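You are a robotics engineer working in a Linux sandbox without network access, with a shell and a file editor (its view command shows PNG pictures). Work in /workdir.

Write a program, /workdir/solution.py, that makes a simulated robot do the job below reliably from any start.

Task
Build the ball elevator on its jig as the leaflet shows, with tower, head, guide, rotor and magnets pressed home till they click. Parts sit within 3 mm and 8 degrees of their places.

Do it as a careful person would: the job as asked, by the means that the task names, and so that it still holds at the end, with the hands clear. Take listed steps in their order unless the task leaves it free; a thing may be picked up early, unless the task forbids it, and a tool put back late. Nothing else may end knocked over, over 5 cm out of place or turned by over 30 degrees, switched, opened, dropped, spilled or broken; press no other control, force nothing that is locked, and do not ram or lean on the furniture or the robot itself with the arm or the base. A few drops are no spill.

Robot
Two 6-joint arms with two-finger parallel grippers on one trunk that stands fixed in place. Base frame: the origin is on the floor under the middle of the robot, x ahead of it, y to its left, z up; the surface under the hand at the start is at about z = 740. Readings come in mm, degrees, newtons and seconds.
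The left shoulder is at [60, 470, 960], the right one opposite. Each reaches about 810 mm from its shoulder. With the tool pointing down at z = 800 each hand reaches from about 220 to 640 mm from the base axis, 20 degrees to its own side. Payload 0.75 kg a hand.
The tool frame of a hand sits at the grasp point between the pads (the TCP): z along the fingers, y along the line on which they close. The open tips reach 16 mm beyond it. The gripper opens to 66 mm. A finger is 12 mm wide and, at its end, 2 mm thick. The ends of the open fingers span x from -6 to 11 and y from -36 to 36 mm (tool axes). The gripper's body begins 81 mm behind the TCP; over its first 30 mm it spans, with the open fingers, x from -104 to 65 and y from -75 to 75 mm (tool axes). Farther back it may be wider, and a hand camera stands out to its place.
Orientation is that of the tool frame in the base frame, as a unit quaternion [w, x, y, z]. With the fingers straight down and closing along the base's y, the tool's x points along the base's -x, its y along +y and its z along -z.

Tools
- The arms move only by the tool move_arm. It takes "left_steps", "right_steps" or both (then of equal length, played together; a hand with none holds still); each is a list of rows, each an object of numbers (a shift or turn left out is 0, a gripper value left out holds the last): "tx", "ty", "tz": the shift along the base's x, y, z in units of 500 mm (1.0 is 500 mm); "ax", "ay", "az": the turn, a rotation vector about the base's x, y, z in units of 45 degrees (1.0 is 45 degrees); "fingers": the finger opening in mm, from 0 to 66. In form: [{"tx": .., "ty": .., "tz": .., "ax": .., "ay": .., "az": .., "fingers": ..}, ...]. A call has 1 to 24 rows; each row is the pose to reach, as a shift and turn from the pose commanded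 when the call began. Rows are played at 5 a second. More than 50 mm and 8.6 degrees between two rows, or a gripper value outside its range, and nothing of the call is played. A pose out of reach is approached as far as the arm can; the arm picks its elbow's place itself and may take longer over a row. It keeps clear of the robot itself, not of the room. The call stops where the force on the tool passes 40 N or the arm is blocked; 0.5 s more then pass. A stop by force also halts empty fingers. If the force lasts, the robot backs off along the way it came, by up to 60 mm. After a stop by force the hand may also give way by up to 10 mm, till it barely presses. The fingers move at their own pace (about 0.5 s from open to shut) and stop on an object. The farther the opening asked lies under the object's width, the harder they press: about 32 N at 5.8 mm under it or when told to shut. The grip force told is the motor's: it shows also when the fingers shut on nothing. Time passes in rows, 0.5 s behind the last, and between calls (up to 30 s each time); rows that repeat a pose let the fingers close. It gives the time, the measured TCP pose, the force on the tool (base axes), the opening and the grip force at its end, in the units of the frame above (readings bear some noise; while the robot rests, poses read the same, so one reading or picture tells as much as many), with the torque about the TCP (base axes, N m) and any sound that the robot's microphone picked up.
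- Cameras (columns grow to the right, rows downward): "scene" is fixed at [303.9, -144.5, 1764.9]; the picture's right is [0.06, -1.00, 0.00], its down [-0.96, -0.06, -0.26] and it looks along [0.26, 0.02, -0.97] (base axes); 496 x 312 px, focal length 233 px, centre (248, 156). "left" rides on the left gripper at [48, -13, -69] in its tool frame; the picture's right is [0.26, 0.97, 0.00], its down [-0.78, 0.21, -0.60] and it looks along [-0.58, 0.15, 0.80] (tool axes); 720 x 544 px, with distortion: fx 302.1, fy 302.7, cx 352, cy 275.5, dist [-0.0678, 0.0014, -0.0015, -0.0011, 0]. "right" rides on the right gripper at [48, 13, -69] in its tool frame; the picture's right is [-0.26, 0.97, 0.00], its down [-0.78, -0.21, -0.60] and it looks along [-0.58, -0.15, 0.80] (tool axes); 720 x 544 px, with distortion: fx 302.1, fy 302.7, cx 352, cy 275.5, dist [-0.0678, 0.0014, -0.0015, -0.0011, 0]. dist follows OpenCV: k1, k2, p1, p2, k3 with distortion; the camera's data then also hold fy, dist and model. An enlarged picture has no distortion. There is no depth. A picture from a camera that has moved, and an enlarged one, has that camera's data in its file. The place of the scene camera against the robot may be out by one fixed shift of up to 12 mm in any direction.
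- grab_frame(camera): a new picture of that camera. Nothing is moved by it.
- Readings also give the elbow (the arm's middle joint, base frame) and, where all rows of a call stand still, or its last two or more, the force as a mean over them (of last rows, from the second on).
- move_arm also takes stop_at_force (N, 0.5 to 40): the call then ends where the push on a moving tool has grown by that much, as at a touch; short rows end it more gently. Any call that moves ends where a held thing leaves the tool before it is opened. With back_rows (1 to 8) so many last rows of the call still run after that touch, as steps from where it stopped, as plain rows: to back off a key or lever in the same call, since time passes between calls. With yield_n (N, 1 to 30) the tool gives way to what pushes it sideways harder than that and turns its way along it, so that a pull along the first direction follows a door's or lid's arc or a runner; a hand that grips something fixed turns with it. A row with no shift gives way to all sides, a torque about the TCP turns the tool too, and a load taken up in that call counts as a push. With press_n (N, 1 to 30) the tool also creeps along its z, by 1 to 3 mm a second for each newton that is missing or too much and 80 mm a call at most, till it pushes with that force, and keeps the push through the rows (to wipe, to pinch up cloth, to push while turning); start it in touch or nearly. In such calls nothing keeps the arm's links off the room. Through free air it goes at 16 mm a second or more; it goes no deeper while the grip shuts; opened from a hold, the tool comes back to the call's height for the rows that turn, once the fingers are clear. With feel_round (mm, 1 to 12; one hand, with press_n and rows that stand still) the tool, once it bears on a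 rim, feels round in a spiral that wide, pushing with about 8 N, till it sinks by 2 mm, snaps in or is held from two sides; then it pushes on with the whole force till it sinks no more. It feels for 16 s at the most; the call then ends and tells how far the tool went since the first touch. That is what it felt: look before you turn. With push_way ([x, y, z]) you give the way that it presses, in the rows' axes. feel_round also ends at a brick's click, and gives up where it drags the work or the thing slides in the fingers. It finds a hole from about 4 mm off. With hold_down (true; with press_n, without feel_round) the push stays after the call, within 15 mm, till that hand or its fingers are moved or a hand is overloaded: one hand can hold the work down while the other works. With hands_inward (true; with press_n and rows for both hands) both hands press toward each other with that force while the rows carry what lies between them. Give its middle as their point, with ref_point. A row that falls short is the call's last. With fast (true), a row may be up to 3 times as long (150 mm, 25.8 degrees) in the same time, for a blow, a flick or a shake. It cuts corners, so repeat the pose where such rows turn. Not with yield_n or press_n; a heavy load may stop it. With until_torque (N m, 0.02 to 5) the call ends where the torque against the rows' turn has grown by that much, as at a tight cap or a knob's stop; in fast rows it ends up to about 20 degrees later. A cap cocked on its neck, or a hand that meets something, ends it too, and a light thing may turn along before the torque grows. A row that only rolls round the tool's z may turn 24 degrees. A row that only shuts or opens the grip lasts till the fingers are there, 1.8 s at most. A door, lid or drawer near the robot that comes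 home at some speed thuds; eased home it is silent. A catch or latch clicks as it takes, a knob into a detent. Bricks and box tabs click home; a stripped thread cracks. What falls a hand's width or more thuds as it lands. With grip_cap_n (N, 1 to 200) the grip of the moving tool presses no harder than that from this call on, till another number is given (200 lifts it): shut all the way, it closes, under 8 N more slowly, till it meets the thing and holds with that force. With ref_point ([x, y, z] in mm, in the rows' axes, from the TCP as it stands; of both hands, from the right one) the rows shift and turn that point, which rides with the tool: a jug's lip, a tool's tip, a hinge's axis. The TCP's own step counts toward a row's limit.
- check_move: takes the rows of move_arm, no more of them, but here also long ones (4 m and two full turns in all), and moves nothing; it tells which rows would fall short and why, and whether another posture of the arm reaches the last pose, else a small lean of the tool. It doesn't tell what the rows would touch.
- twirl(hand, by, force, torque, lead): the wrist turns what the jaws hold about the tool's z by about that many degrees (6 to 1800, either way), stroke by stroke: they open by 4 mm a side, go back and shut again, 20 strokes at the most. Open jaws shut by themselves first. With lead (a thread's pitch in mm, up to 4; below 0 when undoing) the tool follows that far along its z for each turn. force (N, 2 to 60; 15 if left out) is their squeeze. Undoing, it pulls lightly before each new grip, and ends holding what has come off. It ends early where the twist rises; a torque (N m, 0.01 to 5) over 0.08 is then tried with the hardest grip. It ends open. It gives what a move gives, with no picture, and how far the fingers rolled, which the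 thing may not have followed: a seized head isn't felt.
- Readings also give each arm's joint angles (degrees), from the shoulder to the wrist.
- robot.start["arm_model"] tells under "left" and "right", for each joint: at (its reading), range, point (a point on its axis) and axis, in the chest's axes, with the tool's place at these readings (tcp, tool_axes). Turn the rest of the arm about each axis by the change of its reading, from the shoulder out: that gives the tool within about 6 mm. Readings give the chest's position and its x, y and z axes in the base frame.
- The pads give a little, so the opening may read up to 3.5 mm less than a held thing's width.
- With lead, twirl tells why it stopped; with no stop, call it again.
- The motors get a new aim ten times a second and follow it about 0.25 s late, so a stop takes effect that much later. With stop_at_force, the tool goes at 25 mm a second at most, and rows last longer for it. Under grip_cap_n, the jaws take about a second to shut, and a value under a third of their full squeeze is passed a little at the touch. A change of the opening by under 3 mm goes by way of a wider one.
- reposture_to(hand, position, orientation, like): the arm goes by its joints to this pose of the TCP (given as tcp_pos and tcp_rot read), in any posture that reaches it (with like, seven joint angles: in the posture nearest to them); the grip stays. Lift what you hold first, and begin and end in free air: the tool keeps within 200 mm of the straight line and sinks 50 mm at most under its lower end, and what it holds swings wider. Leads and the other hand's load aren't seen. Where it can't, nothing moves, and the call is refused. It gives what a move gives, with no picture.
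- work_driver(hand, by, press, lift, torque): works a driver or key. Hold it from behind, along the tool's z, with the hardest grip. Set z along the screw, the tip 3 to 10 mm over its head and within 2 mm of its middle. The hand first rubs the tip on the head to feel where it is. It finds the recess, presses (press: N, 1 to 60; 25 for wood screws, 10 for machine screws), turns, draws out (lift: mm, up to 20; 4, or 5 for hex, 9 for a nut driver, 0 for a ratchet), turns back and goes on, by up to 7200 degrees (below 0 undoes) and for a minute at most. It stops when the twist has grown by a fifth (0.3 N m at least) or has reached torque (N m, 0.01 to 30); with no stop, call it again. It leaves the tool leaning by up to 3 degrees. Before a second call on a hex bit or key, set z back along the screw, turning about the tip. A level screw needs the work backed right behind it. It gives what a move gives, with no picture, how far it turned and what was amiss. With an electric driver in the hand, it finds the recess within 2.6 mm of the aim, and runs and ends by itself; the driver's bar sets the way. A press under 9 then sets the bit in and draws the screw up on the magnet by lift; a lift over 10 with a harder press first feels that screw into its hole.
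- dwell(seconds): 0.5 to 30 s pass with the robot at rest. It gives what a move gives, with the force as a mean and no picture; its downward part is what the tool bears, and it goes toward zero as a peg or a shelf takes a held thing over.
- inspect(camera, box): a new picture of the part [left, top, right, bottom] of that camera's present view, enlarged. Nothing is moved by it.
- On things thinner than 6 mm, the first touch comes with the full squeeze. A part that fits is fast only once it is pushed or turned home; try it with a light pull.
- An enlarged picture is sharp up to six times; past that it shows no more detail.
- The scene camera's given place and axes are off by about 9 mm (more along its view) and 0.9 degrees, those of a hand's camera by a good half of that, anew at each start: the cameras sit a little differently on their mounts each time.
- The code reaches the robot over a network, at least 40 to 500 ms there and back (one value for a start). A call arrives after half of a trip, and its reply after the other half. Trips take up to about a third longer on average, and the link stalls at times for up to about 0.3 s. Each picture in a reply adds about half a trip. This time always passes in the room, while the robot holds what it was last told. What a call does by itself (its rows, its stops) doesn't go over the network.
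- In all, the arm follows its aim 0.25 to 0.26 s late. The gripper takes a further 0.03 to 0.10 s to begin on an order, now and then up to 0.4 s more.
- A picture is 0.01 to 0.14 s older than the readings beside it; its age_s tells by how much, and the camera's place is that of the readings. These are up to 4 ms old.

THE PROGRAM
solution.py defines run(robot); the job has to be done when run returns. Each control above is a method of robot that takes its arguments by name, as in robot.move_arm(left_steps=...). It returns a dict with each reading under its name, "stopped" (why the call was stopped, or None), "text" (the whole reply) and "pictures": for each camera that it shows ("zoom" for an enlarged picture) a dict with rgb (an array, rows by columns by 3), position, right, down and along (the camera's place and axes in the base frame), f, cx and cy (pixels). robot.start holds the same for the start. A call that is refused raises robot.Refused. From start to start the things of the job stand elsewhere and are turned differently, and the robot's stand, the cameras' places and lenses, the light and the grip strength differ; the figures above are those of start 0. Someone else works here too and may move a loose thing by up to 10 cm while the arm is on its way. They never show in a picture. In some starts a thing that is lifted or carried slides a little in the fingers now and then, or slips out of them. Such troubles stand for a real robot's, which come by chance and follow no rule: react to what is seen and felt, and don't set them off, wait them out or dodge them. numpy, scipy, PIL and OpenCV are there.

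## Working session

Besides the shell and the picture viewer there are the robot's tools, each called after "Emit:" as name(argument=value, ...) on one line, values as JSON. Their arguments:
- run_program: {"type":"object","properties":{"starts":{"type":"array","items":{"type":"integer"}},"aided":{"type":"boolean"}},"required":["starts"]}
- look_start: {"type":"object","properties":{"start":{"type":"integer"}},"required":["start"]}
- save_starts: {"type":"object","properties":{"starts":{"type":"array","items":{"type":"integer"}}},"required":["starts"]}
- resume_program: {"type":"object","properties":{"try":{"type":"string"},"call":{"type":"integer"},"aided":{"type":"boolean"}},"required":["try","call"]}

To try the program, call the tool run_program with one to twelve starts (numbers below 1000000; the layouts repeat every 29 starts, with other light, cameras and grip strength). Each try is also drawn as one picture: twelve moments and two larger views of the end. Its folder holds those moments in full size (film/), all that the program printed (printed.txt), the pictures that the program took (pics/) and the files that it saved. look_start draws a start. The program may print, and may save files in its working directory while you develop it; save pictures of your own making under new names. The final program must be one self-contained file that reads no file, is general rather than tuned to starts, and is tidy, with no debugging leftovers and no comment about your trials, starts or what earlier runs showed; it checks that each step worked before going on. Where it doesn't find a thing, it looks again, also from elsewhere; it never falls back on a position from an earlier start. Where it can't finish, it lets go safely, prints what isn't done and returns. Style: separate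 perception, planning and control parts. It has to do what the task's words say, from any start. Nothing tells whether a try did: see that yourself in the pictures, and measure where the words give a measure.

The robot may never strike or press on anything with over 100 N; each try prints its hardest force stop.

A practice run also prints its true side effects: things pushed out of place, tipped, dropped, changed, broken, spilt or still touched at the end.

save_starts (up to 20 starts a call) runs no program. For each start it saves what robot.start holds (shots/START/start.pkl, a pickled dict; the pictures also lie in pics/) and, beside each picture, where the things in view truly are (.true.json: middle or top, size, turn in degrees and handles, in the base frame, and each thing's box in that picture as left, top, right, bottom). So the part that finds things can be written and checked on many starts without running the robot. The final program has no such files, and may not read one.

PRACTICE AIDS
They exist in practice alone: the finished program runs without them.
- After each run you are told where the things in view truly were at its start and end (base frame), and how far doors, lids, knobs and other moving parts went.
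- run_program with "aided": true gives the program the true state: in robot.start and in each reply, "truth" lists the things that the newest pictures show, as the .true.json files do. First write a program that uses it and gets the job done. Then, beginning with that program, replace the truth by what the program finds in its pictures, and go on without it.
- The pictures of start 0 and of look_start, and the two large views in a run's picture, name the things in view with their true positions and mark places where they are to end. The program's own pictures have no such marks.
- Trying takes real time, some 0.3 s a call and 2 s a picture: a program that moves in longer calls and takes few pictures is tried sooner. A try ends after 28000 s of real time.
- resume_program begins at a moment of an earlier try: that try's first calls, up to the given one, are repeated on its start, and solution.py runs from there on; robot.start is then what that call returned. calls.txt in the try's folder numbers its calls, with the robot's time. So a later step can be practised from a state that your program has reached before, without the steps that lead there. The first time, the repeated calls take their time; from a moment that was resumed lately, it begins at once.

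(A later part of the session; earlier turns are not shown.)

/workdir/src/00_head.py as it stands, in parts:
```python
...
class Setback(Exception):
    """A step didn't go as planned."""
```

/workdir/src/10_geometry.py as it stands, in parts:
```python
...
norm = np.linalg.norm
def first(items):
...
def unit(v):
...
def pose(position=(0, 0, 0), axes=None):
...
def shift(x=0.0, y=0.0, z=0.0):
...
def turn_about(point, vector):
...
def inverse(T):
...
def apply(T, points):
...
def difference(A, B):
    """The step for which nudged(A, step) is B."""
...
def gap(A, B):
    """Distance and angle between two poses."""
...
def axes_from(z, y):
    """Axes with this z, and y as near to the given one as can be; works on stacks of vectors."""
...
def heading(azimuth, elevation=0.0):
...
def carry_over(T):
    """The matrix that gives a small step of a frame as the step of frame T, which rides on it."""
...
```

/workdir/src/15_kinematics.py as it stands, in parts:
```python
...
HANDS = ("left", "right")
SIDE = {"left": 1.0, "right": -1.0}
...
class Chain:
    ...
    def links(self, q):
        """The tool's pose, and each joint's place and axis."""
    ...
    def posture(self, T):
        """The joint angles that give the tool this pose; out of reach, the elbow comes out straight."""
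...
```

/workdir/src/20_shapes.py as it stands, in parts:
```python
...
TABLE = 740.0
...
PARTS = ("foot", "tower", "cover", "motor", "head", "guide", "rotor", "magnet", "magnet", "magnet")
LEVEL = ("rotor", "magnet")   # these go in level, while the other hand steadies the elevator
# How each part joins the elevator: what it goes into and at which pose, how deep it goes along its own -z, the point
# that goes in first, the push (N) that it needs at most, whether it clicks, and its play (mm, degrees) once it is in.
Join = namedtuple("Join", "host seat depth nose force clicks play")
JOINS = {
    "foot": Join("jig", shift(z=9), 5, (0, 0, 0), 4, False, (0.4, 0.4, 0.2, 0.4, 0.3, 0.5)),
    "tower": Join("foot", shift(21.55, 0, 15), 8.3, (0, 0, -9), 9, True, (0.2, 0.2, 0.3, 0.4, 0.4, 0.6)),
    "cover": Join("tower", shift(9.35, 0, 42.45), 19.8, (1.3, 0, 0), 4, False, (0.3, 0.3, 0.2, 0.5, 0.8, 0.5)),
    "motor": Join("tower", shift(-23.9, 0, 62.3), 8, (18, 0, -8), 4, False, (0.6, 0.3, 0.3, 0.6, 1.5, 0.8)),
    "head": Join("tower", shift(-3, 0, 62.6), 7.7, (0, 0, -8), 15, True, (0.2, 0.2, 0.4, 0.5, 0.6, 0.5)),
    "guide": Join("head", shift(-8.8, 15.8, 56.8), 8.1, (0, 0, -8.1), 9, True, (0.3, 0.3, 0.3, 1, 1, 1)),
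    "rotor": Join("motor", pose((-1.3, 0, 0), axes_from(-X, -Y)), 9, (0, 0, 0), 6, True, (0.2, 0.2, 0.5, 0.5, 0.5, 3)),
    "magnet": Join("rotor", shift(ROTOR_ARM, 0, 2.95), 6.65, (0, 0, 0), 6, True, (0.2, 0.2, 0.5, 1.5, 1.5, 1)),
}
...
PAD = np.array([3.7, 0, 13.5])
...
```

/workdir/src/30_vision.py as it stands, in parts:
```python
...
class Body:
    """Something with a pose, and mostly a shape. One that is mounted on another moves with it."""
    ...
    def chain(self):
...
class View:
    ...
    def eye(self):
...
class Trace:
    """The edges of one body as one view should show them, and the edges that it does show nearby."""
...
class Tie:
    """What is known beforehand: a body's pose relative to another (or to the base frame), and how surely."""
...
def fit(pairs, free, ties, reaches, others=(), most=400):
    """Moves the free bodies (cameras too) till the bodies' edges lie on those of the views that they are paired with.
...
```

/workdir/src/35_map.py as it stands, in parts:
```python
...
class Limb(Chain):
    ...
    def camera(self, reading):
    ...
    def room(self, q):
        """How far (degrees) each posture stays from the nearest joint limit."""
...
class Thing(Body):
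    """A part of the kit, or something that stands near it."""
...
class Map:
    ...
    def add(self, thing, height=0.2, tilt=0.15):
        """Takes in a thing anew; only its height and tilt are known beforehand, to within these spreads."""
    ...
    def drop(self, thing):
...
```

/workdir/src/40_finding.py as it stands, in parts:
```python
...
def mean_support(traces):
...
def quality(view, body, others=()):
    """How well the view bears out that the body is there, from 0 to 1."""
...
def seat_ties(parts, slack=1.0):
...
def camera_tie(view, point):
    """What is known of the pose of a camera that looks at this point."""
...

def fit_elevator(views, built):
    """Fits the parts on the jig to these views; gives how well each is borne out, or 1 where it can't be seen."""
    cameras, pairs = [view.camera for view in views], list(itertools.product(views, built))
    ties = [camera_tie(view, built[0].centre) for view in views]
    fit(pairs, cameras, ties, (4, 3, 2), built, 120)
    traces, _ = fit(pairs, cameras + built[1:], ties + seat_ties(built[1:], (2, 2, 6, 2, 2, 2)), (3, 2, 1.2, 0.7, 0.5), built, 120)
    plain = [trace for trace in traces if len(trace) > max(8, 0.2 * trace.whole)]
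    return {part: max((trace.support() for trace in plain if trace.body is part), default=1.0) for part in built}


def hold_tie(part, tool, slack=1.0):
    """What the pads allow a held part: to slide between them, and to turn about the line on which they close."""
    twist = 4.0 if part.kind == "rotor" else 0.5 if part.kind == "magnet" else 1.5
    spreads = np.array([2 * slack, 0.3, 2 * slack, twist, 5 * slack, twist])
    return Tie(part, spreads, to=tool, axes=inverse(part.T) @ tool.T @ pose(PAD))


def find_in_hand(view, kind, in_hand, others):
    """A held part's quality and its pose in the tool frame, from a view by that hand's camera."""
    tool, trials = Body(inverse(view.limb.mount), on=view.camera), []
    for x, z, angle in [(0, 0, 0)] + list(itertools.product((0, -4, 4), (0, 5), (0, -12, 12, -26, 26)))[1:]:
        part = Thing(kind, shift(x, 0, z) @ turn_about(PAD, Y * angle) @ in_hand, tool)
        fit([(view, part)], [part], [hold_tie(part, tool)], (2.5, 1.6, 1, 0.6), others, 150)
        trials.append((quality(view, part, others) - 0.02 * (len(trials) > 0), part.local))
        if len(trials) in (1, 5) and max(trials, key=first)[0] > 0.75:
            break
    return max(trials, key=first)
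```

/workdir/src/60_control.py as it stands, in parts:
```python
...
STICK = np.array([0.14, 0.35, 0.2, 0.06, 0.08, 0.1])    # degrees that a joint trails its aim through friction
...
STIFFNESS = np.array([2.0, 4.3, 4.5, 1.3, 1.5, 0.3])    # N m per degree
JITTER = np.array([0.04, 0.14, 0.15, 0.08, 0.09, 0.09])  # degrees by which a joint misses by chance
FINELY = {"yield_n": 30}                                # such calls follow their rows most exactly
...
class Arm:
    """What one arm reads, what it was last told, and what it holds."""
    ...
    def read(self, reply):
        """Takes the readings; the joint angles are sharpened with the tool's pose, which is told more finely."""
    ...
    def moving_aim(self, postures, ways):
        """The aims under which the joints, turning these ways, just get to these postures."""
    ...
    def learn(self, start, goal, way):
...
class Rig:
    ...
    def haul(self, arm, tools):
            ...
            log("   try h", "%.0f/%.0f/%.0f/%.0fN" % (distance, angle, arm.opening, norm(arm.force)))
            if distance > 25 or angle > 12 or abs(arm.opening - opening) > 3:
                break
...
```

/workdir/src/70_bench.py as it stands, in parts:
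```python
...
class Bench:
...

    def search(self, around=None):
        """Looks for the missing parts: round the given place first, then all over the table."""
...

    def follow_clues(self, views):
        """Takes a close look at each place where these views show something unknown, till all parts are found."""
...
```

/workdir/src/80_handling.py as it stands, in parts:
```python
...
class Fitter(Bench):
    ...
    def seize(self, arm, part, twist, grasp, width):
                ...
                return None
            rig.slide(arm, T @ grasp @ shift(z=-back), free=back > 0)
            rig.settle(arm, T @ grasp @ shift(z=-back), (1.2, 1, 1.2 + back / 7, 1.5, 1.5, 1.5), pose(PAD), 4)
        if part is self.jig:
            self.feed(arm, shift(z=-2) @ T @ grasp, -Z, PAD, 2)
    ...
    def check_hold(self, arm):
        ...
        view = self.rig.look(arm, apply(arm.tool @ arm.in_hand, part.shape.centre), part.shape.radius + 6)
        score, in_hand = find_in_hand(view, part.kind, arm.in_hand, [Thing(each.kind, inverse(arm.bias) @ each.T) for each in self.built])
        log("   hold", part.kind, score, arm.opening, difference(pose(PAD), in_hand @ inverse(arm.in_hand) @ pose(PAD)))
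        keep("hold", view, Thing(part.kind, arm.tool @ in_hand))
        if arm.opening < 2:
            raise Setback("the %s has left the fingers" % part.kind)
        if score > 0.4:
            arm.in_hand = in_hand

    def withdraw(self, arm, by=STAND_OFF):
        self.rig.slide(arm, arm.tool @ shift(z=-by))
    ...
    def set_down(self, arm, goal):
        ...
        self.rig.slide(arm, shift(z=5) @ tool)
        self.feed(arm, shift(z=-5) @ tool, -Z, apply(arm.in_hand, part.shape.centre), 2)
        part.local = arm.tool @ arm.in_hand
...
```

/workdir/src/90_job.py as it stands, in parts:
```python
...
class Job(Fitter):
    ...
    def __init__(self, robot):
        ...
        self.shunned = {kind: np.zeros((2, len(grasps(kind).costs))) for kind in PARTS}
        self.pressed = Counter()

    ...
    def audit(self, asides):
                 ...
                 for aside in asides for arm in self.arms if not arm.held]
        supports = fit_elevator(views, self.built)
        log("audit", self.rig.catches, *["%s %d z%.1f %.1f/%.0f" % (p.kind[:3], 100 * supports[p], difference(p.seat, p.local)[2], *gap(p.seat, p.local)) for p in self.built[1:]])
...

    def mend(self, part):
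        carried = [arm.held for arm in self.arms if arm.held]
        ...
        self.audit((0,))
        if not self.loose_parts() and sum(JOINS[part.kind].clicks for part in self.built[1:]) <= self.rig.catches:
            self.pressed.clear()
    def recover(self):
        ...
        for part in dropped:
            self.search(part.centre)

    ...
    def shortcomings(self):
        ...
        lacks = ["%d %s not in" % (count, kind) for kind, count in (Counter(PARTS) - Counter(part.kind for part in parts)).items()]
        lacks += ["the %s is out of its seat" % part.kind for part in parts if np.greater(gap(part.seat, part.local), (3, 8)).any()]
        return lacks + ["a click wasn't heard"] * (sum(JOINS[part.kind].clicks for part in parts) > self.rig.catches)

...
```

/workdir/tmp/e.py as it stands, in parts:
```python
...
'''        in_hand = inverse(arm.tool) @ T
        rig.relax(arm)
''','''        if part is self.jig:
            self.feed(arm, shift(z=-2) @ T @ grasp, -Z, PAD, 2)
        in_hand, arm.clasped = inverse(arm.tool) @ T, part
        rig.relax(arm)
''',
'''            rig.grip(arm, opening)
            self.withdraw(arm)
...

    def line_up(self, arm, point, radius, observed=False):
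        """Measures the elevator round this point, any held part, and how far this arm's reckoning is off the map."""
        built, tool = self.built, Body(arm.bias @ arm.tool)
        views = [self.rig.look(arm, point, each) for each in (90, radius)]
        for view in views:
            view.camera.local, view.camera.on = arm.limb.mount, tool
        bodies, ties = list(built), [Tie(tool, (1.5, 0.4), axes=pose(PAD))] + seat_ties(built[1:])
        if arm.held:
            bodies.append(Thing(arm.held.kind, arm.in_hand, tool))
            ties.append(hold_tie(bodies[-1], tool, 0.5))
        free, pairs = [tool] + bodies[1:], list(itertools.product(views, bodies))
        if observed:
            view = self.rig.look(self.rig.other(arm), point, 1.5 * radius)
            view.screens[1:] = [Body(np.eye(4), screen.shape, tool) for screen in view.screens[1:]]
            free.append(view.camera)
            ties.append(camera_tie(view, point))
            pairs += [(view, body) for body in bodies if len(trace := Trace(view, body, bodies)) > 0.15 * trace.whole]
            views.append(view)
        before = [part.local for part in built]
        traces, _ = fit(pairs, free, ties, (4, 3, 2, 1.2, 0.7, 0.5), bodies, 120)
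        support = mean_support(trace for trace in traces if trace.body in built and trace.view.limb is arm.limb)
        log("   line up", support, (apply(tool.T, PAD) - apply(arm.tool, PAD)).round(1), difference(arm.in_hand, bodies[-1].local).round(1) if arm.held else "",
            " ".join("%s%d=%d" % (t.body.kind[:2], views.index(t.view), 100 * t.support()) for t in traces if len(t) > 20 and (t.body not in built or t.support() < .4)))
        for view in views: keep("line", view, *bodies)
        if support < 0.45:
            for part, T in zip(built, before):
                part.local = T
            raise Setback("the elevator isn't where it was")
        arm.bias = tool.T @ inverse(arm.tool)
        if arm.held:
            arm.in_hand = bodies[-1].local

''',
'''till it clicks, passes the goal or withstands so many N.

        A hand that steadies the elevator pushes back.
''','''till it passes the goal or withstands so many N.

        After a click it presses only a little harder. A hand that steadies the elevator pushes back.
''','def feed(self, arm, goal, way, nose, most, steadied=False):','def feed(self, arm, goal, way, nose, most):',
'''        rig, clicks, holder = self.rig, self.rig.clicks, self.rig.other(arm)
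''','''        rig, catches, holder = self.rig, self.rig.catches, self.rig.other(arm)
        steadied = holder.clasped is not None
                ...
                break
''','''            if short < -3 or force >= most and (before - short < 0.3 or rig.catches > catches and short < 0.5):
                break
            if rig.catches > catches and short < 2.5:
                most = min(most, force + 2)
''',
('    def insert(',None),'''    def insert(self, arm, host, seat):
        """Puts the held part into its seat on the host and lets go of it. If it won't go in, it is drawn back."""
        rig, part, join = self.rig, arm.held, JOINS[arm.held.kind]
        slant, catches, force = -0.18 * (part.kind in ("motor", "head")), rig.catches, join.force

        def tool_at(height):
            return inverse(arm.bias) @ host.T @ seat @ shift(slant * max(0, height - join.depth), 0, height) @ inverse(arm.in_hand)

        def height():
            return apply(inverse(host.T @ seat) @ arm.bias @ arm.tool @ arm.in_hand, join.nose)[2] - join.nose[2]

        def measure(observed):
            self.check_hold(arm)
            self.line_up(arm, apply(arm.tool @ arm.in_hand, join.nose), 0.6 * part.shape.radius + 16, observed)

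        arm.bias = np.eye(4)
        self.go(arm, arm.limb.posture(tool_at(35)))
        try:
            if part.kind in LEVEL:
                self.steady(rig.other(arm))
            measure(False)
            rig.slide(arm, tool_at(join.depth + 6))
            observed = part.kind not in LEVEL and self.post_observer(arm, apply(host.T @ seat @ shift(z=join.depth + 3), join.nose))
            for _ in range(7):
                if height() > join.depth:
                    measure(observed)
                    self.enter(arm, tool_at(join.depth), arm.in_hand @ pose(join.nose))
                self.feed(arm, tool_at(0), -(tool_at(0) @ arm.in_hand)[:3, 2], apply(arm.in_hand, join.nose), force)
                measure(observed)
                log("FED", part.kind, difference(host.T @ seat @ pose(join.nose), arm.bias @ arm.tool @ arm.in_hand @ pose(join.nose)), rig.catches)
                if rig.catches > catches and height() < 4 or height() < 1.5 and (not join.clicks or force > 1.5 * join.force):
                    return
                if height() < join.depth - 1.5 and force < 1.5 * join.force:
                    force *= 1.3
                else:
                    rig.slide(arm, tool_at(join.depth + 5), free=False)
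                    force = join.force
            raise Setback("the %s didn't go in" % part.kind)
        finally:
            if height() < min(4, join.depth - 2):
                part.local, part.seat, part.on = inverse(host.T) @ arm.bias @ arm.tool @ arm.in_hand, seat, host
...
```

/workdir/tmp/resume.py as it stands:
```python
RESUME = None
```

```bash
cd /workdir
cp -r src tmp/src_035; python3 - <<'E'
import sys; sys.path.insert(0,'tools')
from ed import ed
ed('60',
'JITTER = np.array([0.04, 0.14, 0.15, 0.08, 0.09, 0.09])  # degrees','JITTER = np.array([0.06, 0.1, 0.12, 0.12, 0.11, 0.14])  # degrees',
'        self.way, self.bias = np.zeros(6), np.eye(4)\n','        self.bias = np.eye(4)                  # how far its reckoning is off the map, where it stands\n',
('    def learn(self','class Rig:'),'''    def learn(self, goal, way, span):
        """Shares out what a move of so many degrees through free air missed between each joint's aim and its friction."""
        miss = np.clip(self.q - goal, -3, 3)
        self.doubt += np.diag([0.03 ** 2 + min(0.01 * span, 0.4) ** 2, 0.005 ** 2 + min(0.002 * span, 0.03) ** 2])
        rates = np.stack([np.ones(6), -way], 1) * ((np.abs(way) > 0.9) | (np.abs(miss) > 0.3))[:, None]
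        spread = np.einsum("jab,jb->ja", self.doubt, rates)
        gain = spread / ((spread * rates).sum(1) + JITTER ** 2)[:, None]
        self.doubt -= gain[:, :, None] * spread[:, None]
        self.aim, self.stick = self.aim + gain[:, 0] * miss, np.clip(self.stick + gain[:, 1] * miss, -STICK, 3 * STICK)

    def joint_step(self, tool, way):
        """How far each joint turns as the tool goes this way from a pose, and how firmly (-1 to 1) it has to lean for that."""
        step = self.limb.posture(pose(way) @ tool) - self.limb.posture(tool)
        return step, np.clip(step / 0.04, -1, 1)

    def bearing_aim(self, tool, way, force, point):
        """The aim for a pose that is met moving this way, with this push at this point (all in the base frame)."""
        _, places, axes = self.limb.links(self.q)
        torques = np.cross(axes, point - places) @ force / 1000
        return self.moving_aim(self.limb.posture(tool), self.joint_step(tool, way)[1]) + torques / STIFFNESS


''',
('        arm.way = np.zeros(6)\n        if free:','    def ease('),'''        if free:
            arm.learn(path[-1], ways[-1], norm(path[-1] - path[0]))

    def run_up(self, arm, tool, way, onward=0.0):
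        """Draws back a little and comes to a pose moving this way; it rests there, or goes on by so many mm.

        Each joint thus meets the pose from a known side, which makes its friction repeat. The wrist's roll comes last,
        since a turn that ends a move is played less exactly than the rest.
        """
        goal, (step, ways) = arm.limb.posture(tool), arm.joint_step(tool, way)
        sides, stations = np.where(step < 0, -1, 1), np.r_[0, np.linspace(0, onward, int(np.ceil(onward / 1.4)) + 1)]
        rows = np.array([arm.moving_aim(goal - 1.5 * step - 0.1 * sides, -1.4 * sides)] * 2 + [arm.moving_aim(goal, sides)] * 2
                        + [arm.moving_aim(goal + station * step, ways * (onward > 0)) for station in stations])
        rows[:5, 5] -= 1.3 * sides[5]
        self.play({arm: rows}, **FINELY)
        return goal, sides

''',
'''        for arm in arms:
            arm.way = np.zeros(6)
        self.ease''','        self.ease',
('    def settle(','    def grip('),'''    def settle(self, arm, tool, way, tolerances, frame, tries=4):
        """Runs up to a pose till a frame that rides on the tool is within these six tolerances; tells if it is."""
        weights = carry_over(frame) / np.reshape(tolerances, (6, 1))
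        for count in range(tries):
            arm.learn(*self.run_up(arm, tool, way), 20 * (count == 0))
            log("   try t", str((carry_over(frame) @ difference(tool, arm.tool))[:3].round(1).tolist()).replace(" ", ""))
            if norm(weights @ difference(arm.tool, tool)) < 1:
                return True
        return False

''')
E
cat > exp/f4.py <<'E'
def run(robot):
    robot = Spy(robot); rig = Rig(robot); arms = list(rig.arms.values()); rng = np.random.default_rng(1)
    try:
        for a in arms: rig.follow(a, np.linspace(a.q, PARKED, 20))
        for n in range(12):
            a = arms[n % 2]
            while True:
                w = heading(rng.uniform(0, 360), (-90, -50, -10)[n // 2 % 3])
                T = pose((rng.uniform(330, 480), SIDE[a.hand] * rng.uniform(160, 220), 900), axes_from(w, np.cross(Z, w) + .01 * heading(rng.uniform(0, 360))))
                q = a.limb.posture(T)
                if a.limb.room(q) > 8 and T[2, 0] > -0.1: break
            way = -Z if n < 8 else unit(w * (1, 1, 0))
            rig.follow(a, np.linspace(a.q, PARKED, 20)) if abs(q - a.q).max() > 100 else 0
            rig.follow(a, np.linspace(a.q, a.limb.posture(pose(-30 * way) @ T), 20))
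            rig.slide(a, pose(-4 * way) @ T)
            frame = inverse(T) @ pose(apply(T, PAD) + 20 * way, axes_from(-way, X + Z))
            log(a.hand, q.round(), way, 'slide', difference(pose(-4 * way) @ T @ frame, a.tool @ frame)[:3].round(1))
            rig.settle(a, T, way, [.01] * 6, frame, 3)
            for i in range(3):
                rig.run_up(a, T, way, 2.5)
                log("   try e", str(difference(pose(2.5 * way) @ T @ frame, a.tool @ frame)[:3].round(1).tolist()).replace(" ", ""))
    except Exception: print(_tb.format_exc()[-600:])
    dump(chains={a.hand: a.chain.shoulder for a in arms})
E
tools/build.sh tools/debug.py exp/f4.py
```

```text
2940 solution.py
```

Emit:
run_program(starts=[5])

```text
start 5: the simulator could not run this start; take another
```

```bash
cd /workdir; W=250 tools/lg.sh 040_start5
```

```text
awk: fatal: cannot open file `/workdir/runs/040_start5/log.txt' for reading: No such file or directory
```

```bash
cd /workdir && export OMP_NUM_THREADS=1; ls runs | tail -2; ls runs/040* 2>/dev/null; ps aux --sort=-%cpu | head -4 | cut -c1-200; cat > tmp/t.py <<'E'
exec(open('/workdir/tools/dev.py').read())
st=start_of(5);arms=[Arm(h,st) for h in HANDS];rng=np.random.default_rng(1)
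for n in range(12):
    a=arms[n%2]
    for i in range(3000):
        w = heading(rng.uniform(0, 360), (-90, -50, -10)[n // 2 % 3])
        T = pose((rng.uniform(330, 480), SIDE[a.hand] * rng.uniform(160, 220), 900), axes_from(w, np.cross(Z, w) + .01 * heading(rng.uniform(0, 360))))
        q = a.limb.posture(T)
        if a.limb.room(q) > 8 and T[2, 0] > -0.1: break
    print(n,i,q.round(),a.limb.room(q))
E
timeout 60 python3 tmp/t.py
```

```text
039_start5
040_start5
pics
printed.txt
solution.py
USER       PID %CPU %MEM    VSZ   RSS TTY      STAT START   TIME COMMAND
root         1  0.3  0.3  66324 13932 ?        S<Ll 01:41   2:17 /process_api --firecracker-init --addr 0.0.0.0:2024 --max-ws-buffer-size 32768 --block-local-connections --log-vsock-port 5002 --contro
root      6673  0.2  0.0      0     0 ?        I    14:10   0:00 [kdamond.0]
0 0 [ 36.  35.  69.   0.  76. -72.] 33.31308419996982
1 0 [ 38.  18.  97.   0.  65. -19.] 50.888940043771
2 2999 [  25.   21.  102.   49.   54. -101.] 42.27042056523188
3 2999 [ 61.  24.  97. -34.  83. 132.] 33.211627403594804
4 2999 [  35.   81.   11.   52.  160. -127.] -43.87686719907694
5 2999 [  55.   23.  136. -128.   66.  163.] 5.209610485950691
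6 0 [ 34.  26.  85.   0.  70. 115.] 43.740223557273794
7 0 [36. 29. 79. -0. 72. 94.] 40.29719724911742
8 2999 [ 34.   4. 128.  60.  32. -93.] 19.522804710413265
9 2999 [ 50.   8. 122. -58.  32.  90.] 20.39778112061709
10 2999 [  25.   81.   11.   67.  149. -111.] -32.51712008353229
11 2999 [ 50.  71.  32. -58. 139. 123.] -23.271791605945964
```

Emit:
run_program(starts=[5])

```text
start 5: the program ran to its end; ended at 245 s after 104 calls; force stops 0; side effects: none; picture: runs/041_start5/film.png
truly, at the start (base frame, mm): elevator jig middle [460.0, 10.0, 747.0], turned -81.0 degrees; elevator foot middle [308.0, 31.0, 747.0], turned 117.0 degrees; motor cover middle [351.0, -56.0, 745.0], turned 175.0 degrees; gear motor middle [437.0, -237.0, 752.0], turned -30.0 degrees; elevator tower middle [232.0, -324.0, 776.0], turned -78.0 degrees; chute head middle [524.0, -263.0, 772.0], turned 40.0 degrees; curved ball guide middle [368.0, 367.0, 755.0], turned 26.0 degrees; three-armed rotor middle [328.0, 192.0, 755.0], turned -104.0 degrees; rod magnet middle [520.0, 500.0, 747.0], turned 29.0 degrees; rod magnet middle [591.0, 193.0, 747.0], turned 94.0 degrees; rod magnet middle [554.0, 422.0, 747.0], turned 113.0 degrees; rotor parts tray middle [351.0, 239.0, 746.0], turned -97.0 degrees; elevator parts tray middle [385.0, -240.0, 749.0], turned -90.0 degrees; ball elevator leaflet middle [754.0, -60.0, 873.0], turned -94.0 degrees
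truly, at the end (base frame, mm): elevator jig middle [460.0, 10.0, 747.0], turned -81.0 degrees; elevator foot middle [308.0, 31.0, 747.0], turned 117.0 degrees; motor cover middle [351.0, -56.0, 745.0], turned 175.0 degrees; gear motor middle [437.0, -237.0, 752.0], turned -30.0 degrees; elevator tower middle [232.0, -324.0, 776.0], turned -78.0 degrees; chute head middle [524.0, -263.0, 772.0], turned 40.0 degrees; curved ball guide middle [368.0, 367.0, 755.0], turned 26.0 degrees; three-armed rotor middle [328.0, 192.0, 755.0], turned -104.0 degrees; rod magnet middle [591.0, 193.0, 747.0], turned 94.0 degrees; rod magnet middle [554.0, 422.0, 747.0], turned 113.0 degrees; rotor parts tray middle [351.0, 239.0, 746.0], turned -97.0 degrees; elevator parts tray middle [385.0, -240.0, 749.0], turned -90.0 degrees; ball elevator leaflet middle [754.0, -60.0, 873.0], turned -94.0 degrees
```

```bash
cd /workdir; W=250 tools/lg.sh 041_start5
```

```text
 4 11 0 left [36. 35. 69. 0. 76. 58.] [-0. -0. -1.] slide [-1.3 -0.7 -1.4] t=[0.8,0.1,1.5] t=[-0.6,-0.2,-0.8] t=[0.7,-0.6,0.1] e=[-1.9,-1.1,-3.1] e=[-1.5,-1.6,-2.5] e=[-1.4,-1.5,-2.9]
 12 30 0 right [ 36. 30. 78. 0. 72. -72.] [-0. -0. -1.] slide [ 0.5 -0.8 -0.2] t=[-0.1,0.0,1.0] t=[0.1,0.5,0.7] t=[-0.2,0.7,-0.7] e=[-0.3,-0.5,-0.4] e=[0.2,-0.0,-0.5] e=[0.6,-0.2,-0.4]
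 21 51 0 left [ 55. 31. 85. -30. 91. -45.] [-0. -0. -1.] slide [ 0.1 -0.4 0.6] t=[1.4,0.3,0.9] t=[0.2,0.6,0.4] t=[0.3,0.4,-0.2] e=[-0.8,-0.7,-0.5] e=[-0.8,-0.9,-0.8] e=[-1.2,-0.7,-0.5]
 29 69 0 right [ 45. 19. 105. -51. 40. -92.] [-0. -0. -1.] slide [ 0. -0.4 0.6] t=[0.2,-0.1,0.9] t=[0.7,-0.6,0.5] t=[-0.2,0.3,0.1] e=[0.1,-1.0,-1.3] e=[0.7,-1.2,-2.2] e=[0.3,-1.2,-1.9]
 37 87 0 left [ 64. 31. 116. -94. 75. -33.] [-0. -0. -1.] slide [-0.7 0.1 -1.6] t=[-2.3,-0.8,-2.2] t=[0.2,0.2,0.2] t=[-0.5,-0.0,-0.4] e=[0.4,0.5,-0.6] e=[0.7,0.2,-0.1] e=[1.8,0.5,0.2]
 45 104 1 right [ 62. 50. 76. -67. 104. -50.] [-0. -0. -1.] slide [ 0.2 -1.3 0.4] t=[0.1,0.1,1.0] t=[-0.0,-0.1,-0.0] t=[-0.1,-0.1,0.1] e=[-0.6,-0.1,-1.1] e=[-0.1,0.1,-0.8] e=[0.0,-0.1,-2.4]
 53 122 1 left [ 37. 21. 93. 0. 66. -118.] [-0. -0. -1.] slide [ 1.4 0.7 -0.1] t=[0.3,0.5,1.3] t=[-1.0,-0.8,-0.1] t=[0.3,0.0,0.2] e=[-0.6,-1.3,-2.8] e=[-0.5,-1.3,-2.4] e=[-0.1,-0.4,-1.6]
 61 140 1 right [ 45. 21. 92. 0. 67. -98.] [-0. -0. -1.] slide [-0.7 -0.9 -1.6] t=[-0.0,-0.5,0.9] t=[-0.5,-0.5,0.1] t=[-0.1,-0.9,0.2] e=[0.6,0.1,-1.4] e=[0.2,0.4,-0.9] e=[0.9,-0.5,-1.2]
 71 165 1 left [22. 27. 92. 46. 61. 78.] [-0.19 -0.98 -0. ] slide [-0. -1.1 0.2] t=[0.5,-0.0,0.1] t=[-0.3,0.6,0.4] t=[0.4,0.0,-0.1] e=[0.3,0.5,-0.4] e=[-0.5,-0.0,-0.5] e=[-0.4,0.5,-0.5]
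 79 182 1 right [ 49. 50. 51. -35. 99. -60.] [ 0.34 -0.94 -0. ] slide [-0. 0.8 0. ] t=[-0.6,-1.1,0.3] t=[-1.3,-1.1,0.1] t=[-0.1,0.8,-0.4] e=[1.9,1.3,0.3] e=[1.2,0.8,0.8] e=[1.6,1.0,0.6]
 89 208 1 left [ 69. 25. 129. -106. 72. -25.] [ 1. -0.02 -0. ] slide [-0.7 -1.2 0.8] t=[0.6,0.1,0.2] t=[-0.8,-0.2,0.2] t=[-1.0,-1.0,-0.2] e=[-0.1,-1.3,-0.2] e=[0.3,0.4,0.1] e=[0.7,-0.6,0.3]
 98 232 1 right [ 14. 33. 112. 101. 70. 35.] [ 0.11 0.99 -0. ] slide [-0.4 -1.3 -0. ] t=[-0.4,-0.1,0.1] t=[0.4,-0.1,0.4] t=[1.2,-0.4,0.4] e=[1.2,-0.4,0.2] e=[0.6,1.2,0.0] e=[0.2,1.1,-0.3]
```

```bash
cd /workdir && python3 - <<'E'
import sys; sys.path.insert(0,'tools')
from ed import ed
ed('60',
('    def run_up(','    def ease('),'''    def run_up(self, arm, tool, way, afresh):
        """Draws back a little and comes to a pose moving this way, ready to go on.

        Each joint thus meets the pose from a known side, which makes its friction repeat. The wrist's roll comes last,
        since a turn that ends a move is played less exactly than the rest.
        """
        goal, (step, ways) = arm.limb.posture(tool), arm.joint_step(tool, way)
        sides = np.where(step < 0, -1, 1)
        rows = np.repeat([arm.moving_aim(goal - 1.2 * step - 0.1 * sides, -1.35 * sides), arm.moving_aim(goal, sides),
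                          arm.moving_aim(goal, ways)], 2, axis=0)
        rows[:-1, 5] -= 1.3 * sides[5]
        self.play({arm: rows}, **FINELY)
        arm.learn(goal, sides, 15 * afresh)

    def nudge(self, arm, by):
        """Shifts the aim a little without turning it."""
        tool = arm.chain.tool(arm.aim)
        by = arm.chain.tool(arm.aim + arm.joint_step(arm.tool, by)[0])[:3, 3] - tool[:3, 3]
        self.play({arm: [arm.chain.posture(pose(share * by) @ tool) for share in (0.4, 0.75, 1)]}, **FINELY)

''',
('    def settle(','    def grip('),'''    def settle(self, arm, tool, way, tolerances, frame, tries):
        """Runs up to a pose till a frame that rides on the tool is within these six tolerances, or something is in the way."""
        short = 0.0
        for count in range(tries):
            self.run_up(arm, tool, way, count == 0)
            miss = difference(tool @ frame, arm.tool @ frame)
            log("   try t", str(miss[:3].round(1).tolist()).replace(" ", "").replace("0.", ".")[1:-1])
            before, short = short, ((tool - arm.tool) @ frame)[:3, 3] @ way
            if norm(miss / tolerances) < 1 + 0.1 * count or min(before, short) > 1.8 and short > 0.7 * before:
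                break

''',
'abs(arm.opening - opening) > 3:','not -3 < arm.opening - opening < 7:')
ed('20',
'''# that goes in first, the push (N) that it needs at most, whether it clicks, and its play (mm, degrees) once it is in.
Join = namedtuple("Join", "host seat depth nose force clicks play")''','''# that goes in first and how far aside (x, y) that still finds its hole, the push (N) that it needs at most, whether it
# clicks, and its play (mm, degrees) once it is in.
Join = namedtuple("Join", "host seat depth nose leeway force clicks play")''',
'5, (0, 0, 0), 4,','5, (0, 0, 0), (1.2, 1.2), 4,','(0, 0, -9), 9,','(0, 0, -9), (1.1, 1.1), 9,','(1.3, 0, 0), 4,','(1.3, 0, 0), (0.7, 1.1), 4,',
'(18, 0, -8), 4,','(12, 0, -8), (1, 0.45), 4,','(0, 0, -8), 15,','(0, 0, -8), (0.9, 0.9), 15,','(0, 0, -8.1), 9,','(0, 0, -8.1), (1, 1), 9,',
'9, (0, 0, 0), 6,','9, (0, 0, 0), (1, 1), 6,','6.65, (0, 0, 0), 6,','6.65, (0, 0, 0), (0.8, 0.8), 5,')
ed('40',
('def fit_elevator','def hold_tie'),'''def fit_elevator(views, built):
    """Fits the parts on the jig to these views; gives how well each is borne out, for those that can be seen."""
    cameras, pairs = [view.camera for view in views], list(itertools.product(views, built))
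    ties = [camera_tie(view, built[0].centre) for view in views]
    fit([(view, built[0]) for view in views] + pairs, cameras, ties, (4, 3, 2), built, 120)
    for _ in range(3):
        before = [part.T for part in built]
        traces, _ = fit(pairs, cameras + built[1:], ties + seat_ties(built[1:], (2, 2, 6, 2, 2, 2)), (3, 2, 1.2, 0.7, 0.5), built, 120)
        if all(gap(T, part.T)[0] < 1.5 for T, part in zip(before, built)):
            break
    plain = sorted((trace for trace in traces if len(trace) > max(8, 0.2 * trace.whole)), key=Trace.support)
    return {trace.body: trace.support() for trace in plain}


def find_in_seat(views, kind, host, seat, built):
    """The part that these views show in a seat, or partly in it; or None."""
    trials = []
    for height in (0, 3, 6):
        part = Thing(kind, seat @ shift(z=height), host)
        fit([(view, part) for view in views], [part], [Tie(part, (0.4, 0.4, 3, 2, 2, 2))], (2, 1.2, 0.7), built, 120)
        trials.append((np.mean(sorted(quality(view, part, built) for view in views)[-2:]), part))
    score, part = max(trials, key=first)
    log("   in seat?", kind, score)
    part.seat = seat
    return part if score > 0.68 else None


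''',
('def find_in_hand',None),'''def sight_tie(part, tool, eye):
    """What one camera leaves open of a held part's pose: mostly how far away it is."""
    frame = inverse(part.T) @ pose(part.centre, axes_from(unit(part.centre - eye), tool.T[:3, 1]))
    return Tie(part, (0.2, 0.2, 2.5, 1, 2, 1), to=tool, axes=frame)


def find_in_hand(view, kind, in_hand, others):
    """A held part's pose in the tool frame, from a view by that hand's camera: as it was, unless another is plainly better."""
    tool = Body(inverse(view.limb.mount), on=view.camera)
    trials = [(max(0.42, quality(view, Thing(kind, in_hand, tool), others) + 0.06), in_hand)]
    for x, z, angle in [(0, 0, 0)] + list(itertools.product((0, -4, 4), (0, 5, -5), (0, -12, 12, -26, 26))):
        part = Thing(kind, shift(x, 0, z) @ turn_about(PAD, Y * angle) @ in_hand, tool)
        fit([(view, part)], [part], [hold_tie(part, tool)], (2.5, 1.6, 1, 0.6)[2 * (len(trials) == 1):], others, 150)
        trials.append((quality(view, part, others) - 0.008 * norm(apply(part.local @ inverse(in_hand), PAD) - PAD), part.local))
        if max(trials, key=first)[0] > {2: 0.88, 3: 0.75, 7: 0.7}.get(len(trials), 1):
            break
    log("   try q", "%d/%d" % (100 * trials[0][0] - 6, 100 * max(trials[1:], key=first)[0]))
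    return max(trials, key=first)[1]
''')
ed('70',
('    def search(','    def follow_clues'),'''    def search(self):
        """Looks all over the table for the missing parts."""
        for aside in (40, -40):
            if self.missing():
                self.follow_clues(self.sweep(aside))

    def search_near(self, point):
        arm, place = self.nearest_arm(point), np.r_[point[:2], TABLE]
        if self.missing():
            self.follow_clues([self.view(arm, place, 165, self.towards(arm, place, 68, aside), 300) for aside in (0, 70, -70)])

    def forget(self, thing):
        self.things = [other for other in self.things if thing not in other.chain()]
        self.map.drop(thing)

    def lose(self, thing):
        """Forgets a part that isn't where it was, and looks for it."""
        self.forget(thing)
        self.search_near(thing.centre)

''')
ed('80',
'''            rig.slide(arm, T @ grasp @ shift(z=-back), free=back > 0)
            rig.settle(arm, T @ grasp @ shift(z=-back), (1.2, 1, 1.2 + back / 7, 1.5, 1.5, 1.5), pose(PAD), 4)
''','''            tool = T @ grasp @ shift(z=-back)
            rig.slide(arm, tool @ shift(z=-3), free=back > 0)
            rig.settle(arm, tool, unit(tool[:3, 2] - Z), np.array([1.2, 1, 1.3, 1.5, 1.5, 1.5]) + back / 20, pose(PAD), 3)
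''',
'''        in_hand, arm.clasped = inverse(arm.tool) @ T, part
        rig.relax(arm)
        rig.grip(arm, 0)
''','''        rig.relax(arm)
        in_hand, arm.clasped = inverse(arm.tool) @ T, part
        rig.grip(arm, 0)
''',
('        score, in_hand = find_in_hand','    def withdraw'),'''        in_hand = find_in_hand(view, part.kind, arm.in_hand, [Thing(each.kind, inverse(arm.bias) @ each.T) for each in self.built])
        if in_hand is not arm.in_hand: log("   hold", part.kind, arm.opening, difference(pose(PAD), in_hand @ inverse(arm.in_hand) @ pose(PAD)).round(1))
        keep("hold", view, Thing(part.kind, arm.tool @ in_hand))
        if arm.opening < 2:
            raise Setback("the %s has left the fingers" % part.kind)
        arm.in_hand = in_hand

''',
('    def line_up(','    def feed('),'''    def line_up(self, arm, point, radius, observed=False):
        """Measures the elevator round this point, and how far this arm's reckoning is off the map.

        If the other hand's camera observes, the held part is measured with it.
        """
        built, tool = self.built, Body(arm.bias @ arm.tool)
        views = [self.rig.look(arm, point, each) for each in (90, radius)]
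        for view in views:
            view.camera.local, view.camera.on = arm.limb.mount, tool
        held = [Thing(arm.held.kind, arm.in_hand, tool)] if arm.held else []
        bodies, before = built + held, [part.local for part in built]
        free, pairs = [tool] + built[1:], list(itertools.product(views, built))
        ties = [Tie(tool, (1.5, 0.4), axes=pose(PAD))] + seat_ties(built[1:])
        if observed:
            view = self.rig.look(self.rig.other(arm), point, max(45, 1.5 * radius))
            view.screens[1:] = [Body(np.eye(4), screen.shape, tool) for screen in view.screens[1:]]
            free += [view.camera] + held
            ties.append(camera_tie(view, point))
            pairs += [(view, body) for body in bodies if len(trace := Trace(view, body, bodies)) > 0.15 * trace.whole]
        measured = held * observed
        fit(pairs, free, ties + [sight_tie(part, tool, views[0].eye) for part in measured], (4, 3, 2), bodies, 120)
        pairs += itertools.product(views, measured)
        traces, _ = fit(pairs, free, ties + [hold_tie(part, tool, 0.5) for part in measured], (1.2, 0.7, 0.5), bodies, 120)
        support = mean_support(trace for trace in traces if trace.body in built and trace.view.limb is arm.limb)
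        views += [view] * observed  # debug
        log("   line up", support, (apply(tool.T, PAD) - apply(arm.tool, PAD)).round(1), *[difference(arm.in_hand, part.local).round(1) for part in measured],
            " ".join("%s%d=%d" % (t.body.kind[:2], views.index(t.view), 100 * t.support()) for t in traces if len(t) > 20 and (t.body not in built or t.support() < .4)))
        for view in views: keep("line", view, *bodies)
        if support < 0.45:
            for part, T in zip(built, before):
                part.local = T
            raise Setback("the elevator isn't where it was")
        arm.bias = tool.T @ inverse(arm.tool)
        for part in measured:
            arm.in_hand = part.local

    def enter(self, arm, mouth, nose, way, leeway):
        """Takes the nose (a frame riding on the tool) into a hole whose mouth it should meet with the tool at this pose.

        Where it lands on the rim instead, it is lifted and tried where the hole is then likeliest to be.
        """
        def chances(spot):
            return np.exp(-np.sum(((spots - spot) / leeway) ** 4, axis=1))

        rig, catches = self.rig, self.rig.catches
        spots = np.array(list(itertools.product(np.linspace(-1.6, 1.6, 17), repeat=2)))
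        belief = np.exp(-1.5 * np.sum(spots ** 2, axis=1))
        for _ in range(3):
            spot = max(spots, key=lambda spot: belief @ chances(spot))
            target = mouth @ nose @ shift(*spot) @ inverse(nose)
            rig.settle(arm, pose(-2.5 * way) @ target, way, np.r_[0.6 * np.array(leeway) + 0.1, 2, 1.5, 1.5, 1.5], nose, 5)
            to_go = ((target - arm.tool) @ nose)[:3, 3]
            if norm(to_go - 2.5 * way) > 2.2:
                break
            for push in (to_go + way, 1.5 * way, 1.5 * way):
                rig.nudge(arm, push)
                landed = difference(mouth @ nose, arm.tool @ nose)[:3]
                log("   try e", str(landed.round(1).tolist()).replace(" ", "").replace("0.", ".")[1:-1])
                if landed[2] < -1.5 or rig.catches < catches:
                    return
            belief *= 1 - 0.7 * chances(landed[:2])
        rig.relax(arm)

''',
'''            if short < -3 or force >= most and (before - short < 0.3 or rig.catches > catches and short < 0.5):
                break
''','''            if short < -3 or norm(aside) > 4 or rig.catches < catches:
                break
            if force >= most and (before - short < 0.3 or rig.catches > catches and short < 0.5):
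                break
''',
('    def insert(',None),'''    def insert(self, arm, host, seat):
        """Puts the held part into its seat on the host and lets go of it. If it won't go in, it is drawn back."""
        rig, part, join = self.rig, arm.held, JOINS[arm.held.kind]
        catches, force, inside = rig.catches, join.force, join.depth - 1.3
        slant = -0.25 * (part.kind in ("motor", "head"))   # these come from the front a little, to miss the cover

        def tool_at(height):
            return inverse(arm.bias) @ host.T @ seat @ shift(slant * max(0, height - inside), 0, height) @ inverse(arm.in_hand)

        def height():
            return apply(inverse(host.T @ seat) @ arm.bias @ arm.tool @ arm.in_hand, join.nose)[2] - join.nose[2]

        def measure(observed):
            self.check_hold(arm)
            self.line_up(arm, apply(arm.tool @ arm.in_hand, join.nose), 0.6 * part.shape.radius + 16, observed)

        arm.bias = np.eye(4)
        self.go(arm, arm.limb.posture(tool_at(35)))
        try:
            measure(False)
            rig.slide(arm, tool_at(join.depth + 8))
            observed = self.post_observer(arm, apply(host.T @ seat @ shift(z=join.depth + 4), join.nose))
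            measure(observed)
            if part.kind in LEVEL:
                self.steady(rig.other(arm))
                measure(observed := False)
            for _ in range(6):
                if height() > inside:
                    way = unit((tool_at(join.depth) - tool_at(35))[:3, 3])
                    self.enter(arm, tool_at(join.depth), arm.in_hand @ pose(join.nose), way, join.leeway)
                    if part.kind in LEVEL:
                        measure(observed)
                if height() < inside and rig.catches >= catches:
                    self.feed(arm, tool_at(0), -(tool_at(0) @ arm.in_hand)[:3, 2], apply(arm.in_hand, join.nose), force, catches)
                    measure(observed)
                log("FED", part.kind, difference(host.T @ seat @ pose(join.nose), arm.bias @ arm.tool @ arm.in_hand @ pose(join.nose)).round(1), rig.catches)
                if rig.catches < catches:
                    raise Setback("a catch has let go")
                if rig.catches > catches and height() < 4 or height() < 1.5 and (not join.clicks or force > 1.5 * join.force):
                    return
                if height() < inside and force < 1.5 * join.force:
                    force *= 1.3
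                else:
                    rig.slide(arm, tool_at(join.depth + 5), free=False)
                    measure(observed)
                    force = join.force
            raise Setback("the %s didn't go in" % part.kind)
        finally:
            if height() < min(4, join.depth - 2) and gap(arm.tool @ arm.in_hand, tool_at(0) @ arm.in_hand)[0] < 6:
                part.local, part.seat, part.on = inverse(host.T) @ arm.bias @ arm.tool @ arm.in_hand, seat, host
                self.let_go(arm)
            else:
                for out in (join.depth + 2, 35):
                    if height() < out:
                        rig.slide(arm, pose((tool_at(out) - tool_at(height()))[:3, 3]) @ arm.tool, free=False)
            if rig.other(arm).clasped:
                self.let_go(rig.other(arm))

    def press(self, part):
        """Takes hold of a part of the elevator, if it can be reached, and presses it home once more.

        The foot, which only lies in its pocket, is lifted and set in anew.
        """
        join = JOINS[part.kind]
        handle = next((thing for thing in self.built if part.kind == "foot" and thing.on is part), part)
        holds = [self.best_hold(arm, handle, False) for arm in self.arms]
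        costs = np.add([hold[0] for hold in holds], self.fees(part.kind))
        arm = self.arms[costs.argmin()]
        log("PRESS", part.kind, costs)
        if np.isinf(costs.min()):
            return
        if part.kind in LEVEL:
            self.steady(self.rig.other(arm))
        self.seize(arm, handle, *holds[costs.argmin()][1:])
        in_hand = inverse(arm.bias @ arm.tool) @ part.T
        goal = inverse(arm.bias) @ part.on.T @ part.seat @ inverse(in_hand)
        if part.kind == "foot":
            for tool in (shift(z=7) @ arm.tool, shift(z=12) @ goal):
                self.rig.slide(arm, tool, 25, free=False)
            self.enter(arm, shift(z=join.depth) @ goal, in_hand, -Z, join.leeway)
        self.feed(arm, goal, -(goal @ in_hand)[:3, 2], PAD, 1.3 * join.force, self.rig.catches)
        part.local = inverse(part.on.T) @ arm.bias @ arm.tool @ in_hand
        for each in (arm, self.rig.other(arm)):
            if each.clasped:
                self.let_go(each)
''',
'''    def feed(self, arm, goal, way, nose, most):''','''    def feed(self, arm, goal, way, nose, most, catches):''',
'''        After a click it presses only a little harder. A hand''','''        Once there are more catches than these, it presses only a little harder. A hand''',
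'rig, catches, holder = self.rig, self.rig.catches, self.rig.other(arm)','rig, holder = self.rig, self.rig.other(arm)',
'-Z, PAD, 2)','-Z, PAD, 2, rig.catches)','part.shape.centre), 2)','part.shape.centre), 2, self.rig.catches)')
ed('90',
('        supports = fit_elevator','    def mend'),'''        supports = self.supports = fit_elevator(views, self.built)
        log("audit", self.rig.catches, *["%s %d z%.1f %.1f/%.0f" % (p.kind[:3], 100 * supports.get(p, -.01), difference(p.seat, p.local)[2], *gap(p.seat, p.local)) for p in self.built[1:]])
        for view in views: keep("audit", view, *self.built)
        if supports.get(self.jig, 1) < 0.45:
            raise Setback("the elevator isn't where it was")
        gone = [part for part in self.built[1:] if supports.get(part, 1) < 0.42
                and all(supports.get(rider, 0) < 0.42 for rider in self.built if part in rider.chain())]
        if gone and len(asides) < 3:
            return self.audit((-55, 10, 55))
        for part in gone:
            self.forget(part)
        for _ in PARTS:
            found = [find_in_seat(views, *step, self.built) for step in self.open_steps() if step[0] in self.missing()]
            if not any(found):
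                break
            self.things.append(next(filter(None, found)))
        if gone:
            self.search_near(self.jig.centre)

    def owed(self):
        """How many of the parts on the elevator haven't been heard to click."""
        return sum(JOINS[part.kind].clicks for part in self.built[1:]) - self.rig.catches

    def faults(self):
        """How far each part stands out of its seat, where 1 is as much as is let pass; what the head shuts in is left out."""
        shut_in = ("motor", "cover") * any(part.kind == "head" for part in self.built)
        return {part: max(np.divide(gap(part.seat, part.local), (2.2, 6))) * (self.supports.get(part, 0) > 0.5)
                for part in self.built[1:] if part.kind not in shut_in}

    def loose_parts(self):
        """The parts that stand out of their seats and, while a click is owed, all that click; the worst first."""
        faults = self.faults()
        loose = [part for part, fault in faults.items()
                 if fault > 1 and self.pressed[part] < 3 or self.owed() > 0 and JOINS[part.kind].clicks and self.pressed[part] < 1]
        return sorted(loose, key=lambda part: self.pressed[part] - faults[part] - 10 * (part.kind == "foot"))

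''',
'if not self.loose_parts() and sum(JOINS[part.kind].clicks for part in self.built[1:]) <= self.rig.catches:','if self.owed() <= 0 and max(self.faults().values(), default=0) < 1:',
'        self.pressed = Counter()','        self.pressed, self.supports = Counter(), {}',
'self.search(part.centre)','self.search_near(part.centre)',
'''part.kind for part in parts if np.greater(gap(part.seat, part.local), (3, 8)).any()]
        return lacks + ["a click wasn't heard"] * (sum(JOINS[part.kind].clicks for part in parts) > self.rig.catches)''',
'''part.kind for part, fault in self.faults().items() if fault > 1.35]
        return lacks + ["a click wasn't heard"] * (self.owed() > 0)''')
E
grep -n "self.search(\|\.inch\|surest\|arm\.way\|\.force" src/*.py; sed -n '/^class Thing/,/^$/p' src/40_finding.py; grep -n "def drop" -A8 src/35_map.py; cat src/00_head.py; tools/mk.sh
```

```text
src/60_control.py:43:        self.force = np.array(reply.get(self.hand + "_mean force", reply[self.hand + "_contact_force"]))
src/60_control.py:195:            log("   try h", "%.0f/%.0f/%.0f/%.0fN" % (distance, angle, arm.opening, norm(arm.force)))
src/70_bench.py:174:        self.search()
src/80_handling.py:271:        catches, force, inside = rig.catches, join.force, join.depth - 1.3
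src/80_handling.py:306:                if rig.catches > catches and height() < 4 or height() < 1.5 and (not join.clicks or force > 1.5 * join.force):
src/80_handling.py:308:                if height() < inside and force < 1.5 * join.force:
src/80_handling.py:313:                    force = join.force
src/80_handling.py:348:        self.feed(arm, goal, -(goal @ in_hand)[:3, 2], PAD, 1.3 * join.force, self.rig.catches)
src/90_job.py:84:            self.search()
93:    def drop(self, thing):
94-        if thing in self.things:
95-            span = self.span(thing)
96-            self.covariance = np.delete(np.delete(self.covariance, span, 0), span, 1)
97-            self.things.remove(thing)
98-            self.sightings = [s for s in self.sightings if s[2] is not thing]
99-
100-    def note(self, view, thing, T, traces):
101-        """Notes that the view showed the thing at pose T, by these traces."""
"""Builds the ball elevator on its jig with two soft arms and their hand cameras.

Lengths are in mm and angles in degrees. A pose is a 4 x 4 matrix.
The file runs from geometry and shapes through perception and planning to control and the job itself.
"""
import itertools
from collections import Counter, namedtuple
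from contextlib import suppress
from functools import cached_property, lru_cache

import cv2
import numpy as np
from scipy.spatial import ConvexHull, cKDTree
from scipy.spatial.transform import Rotation


class Setback(Exception):
    """A step didn't go as planned."""

3029 solution.py
```

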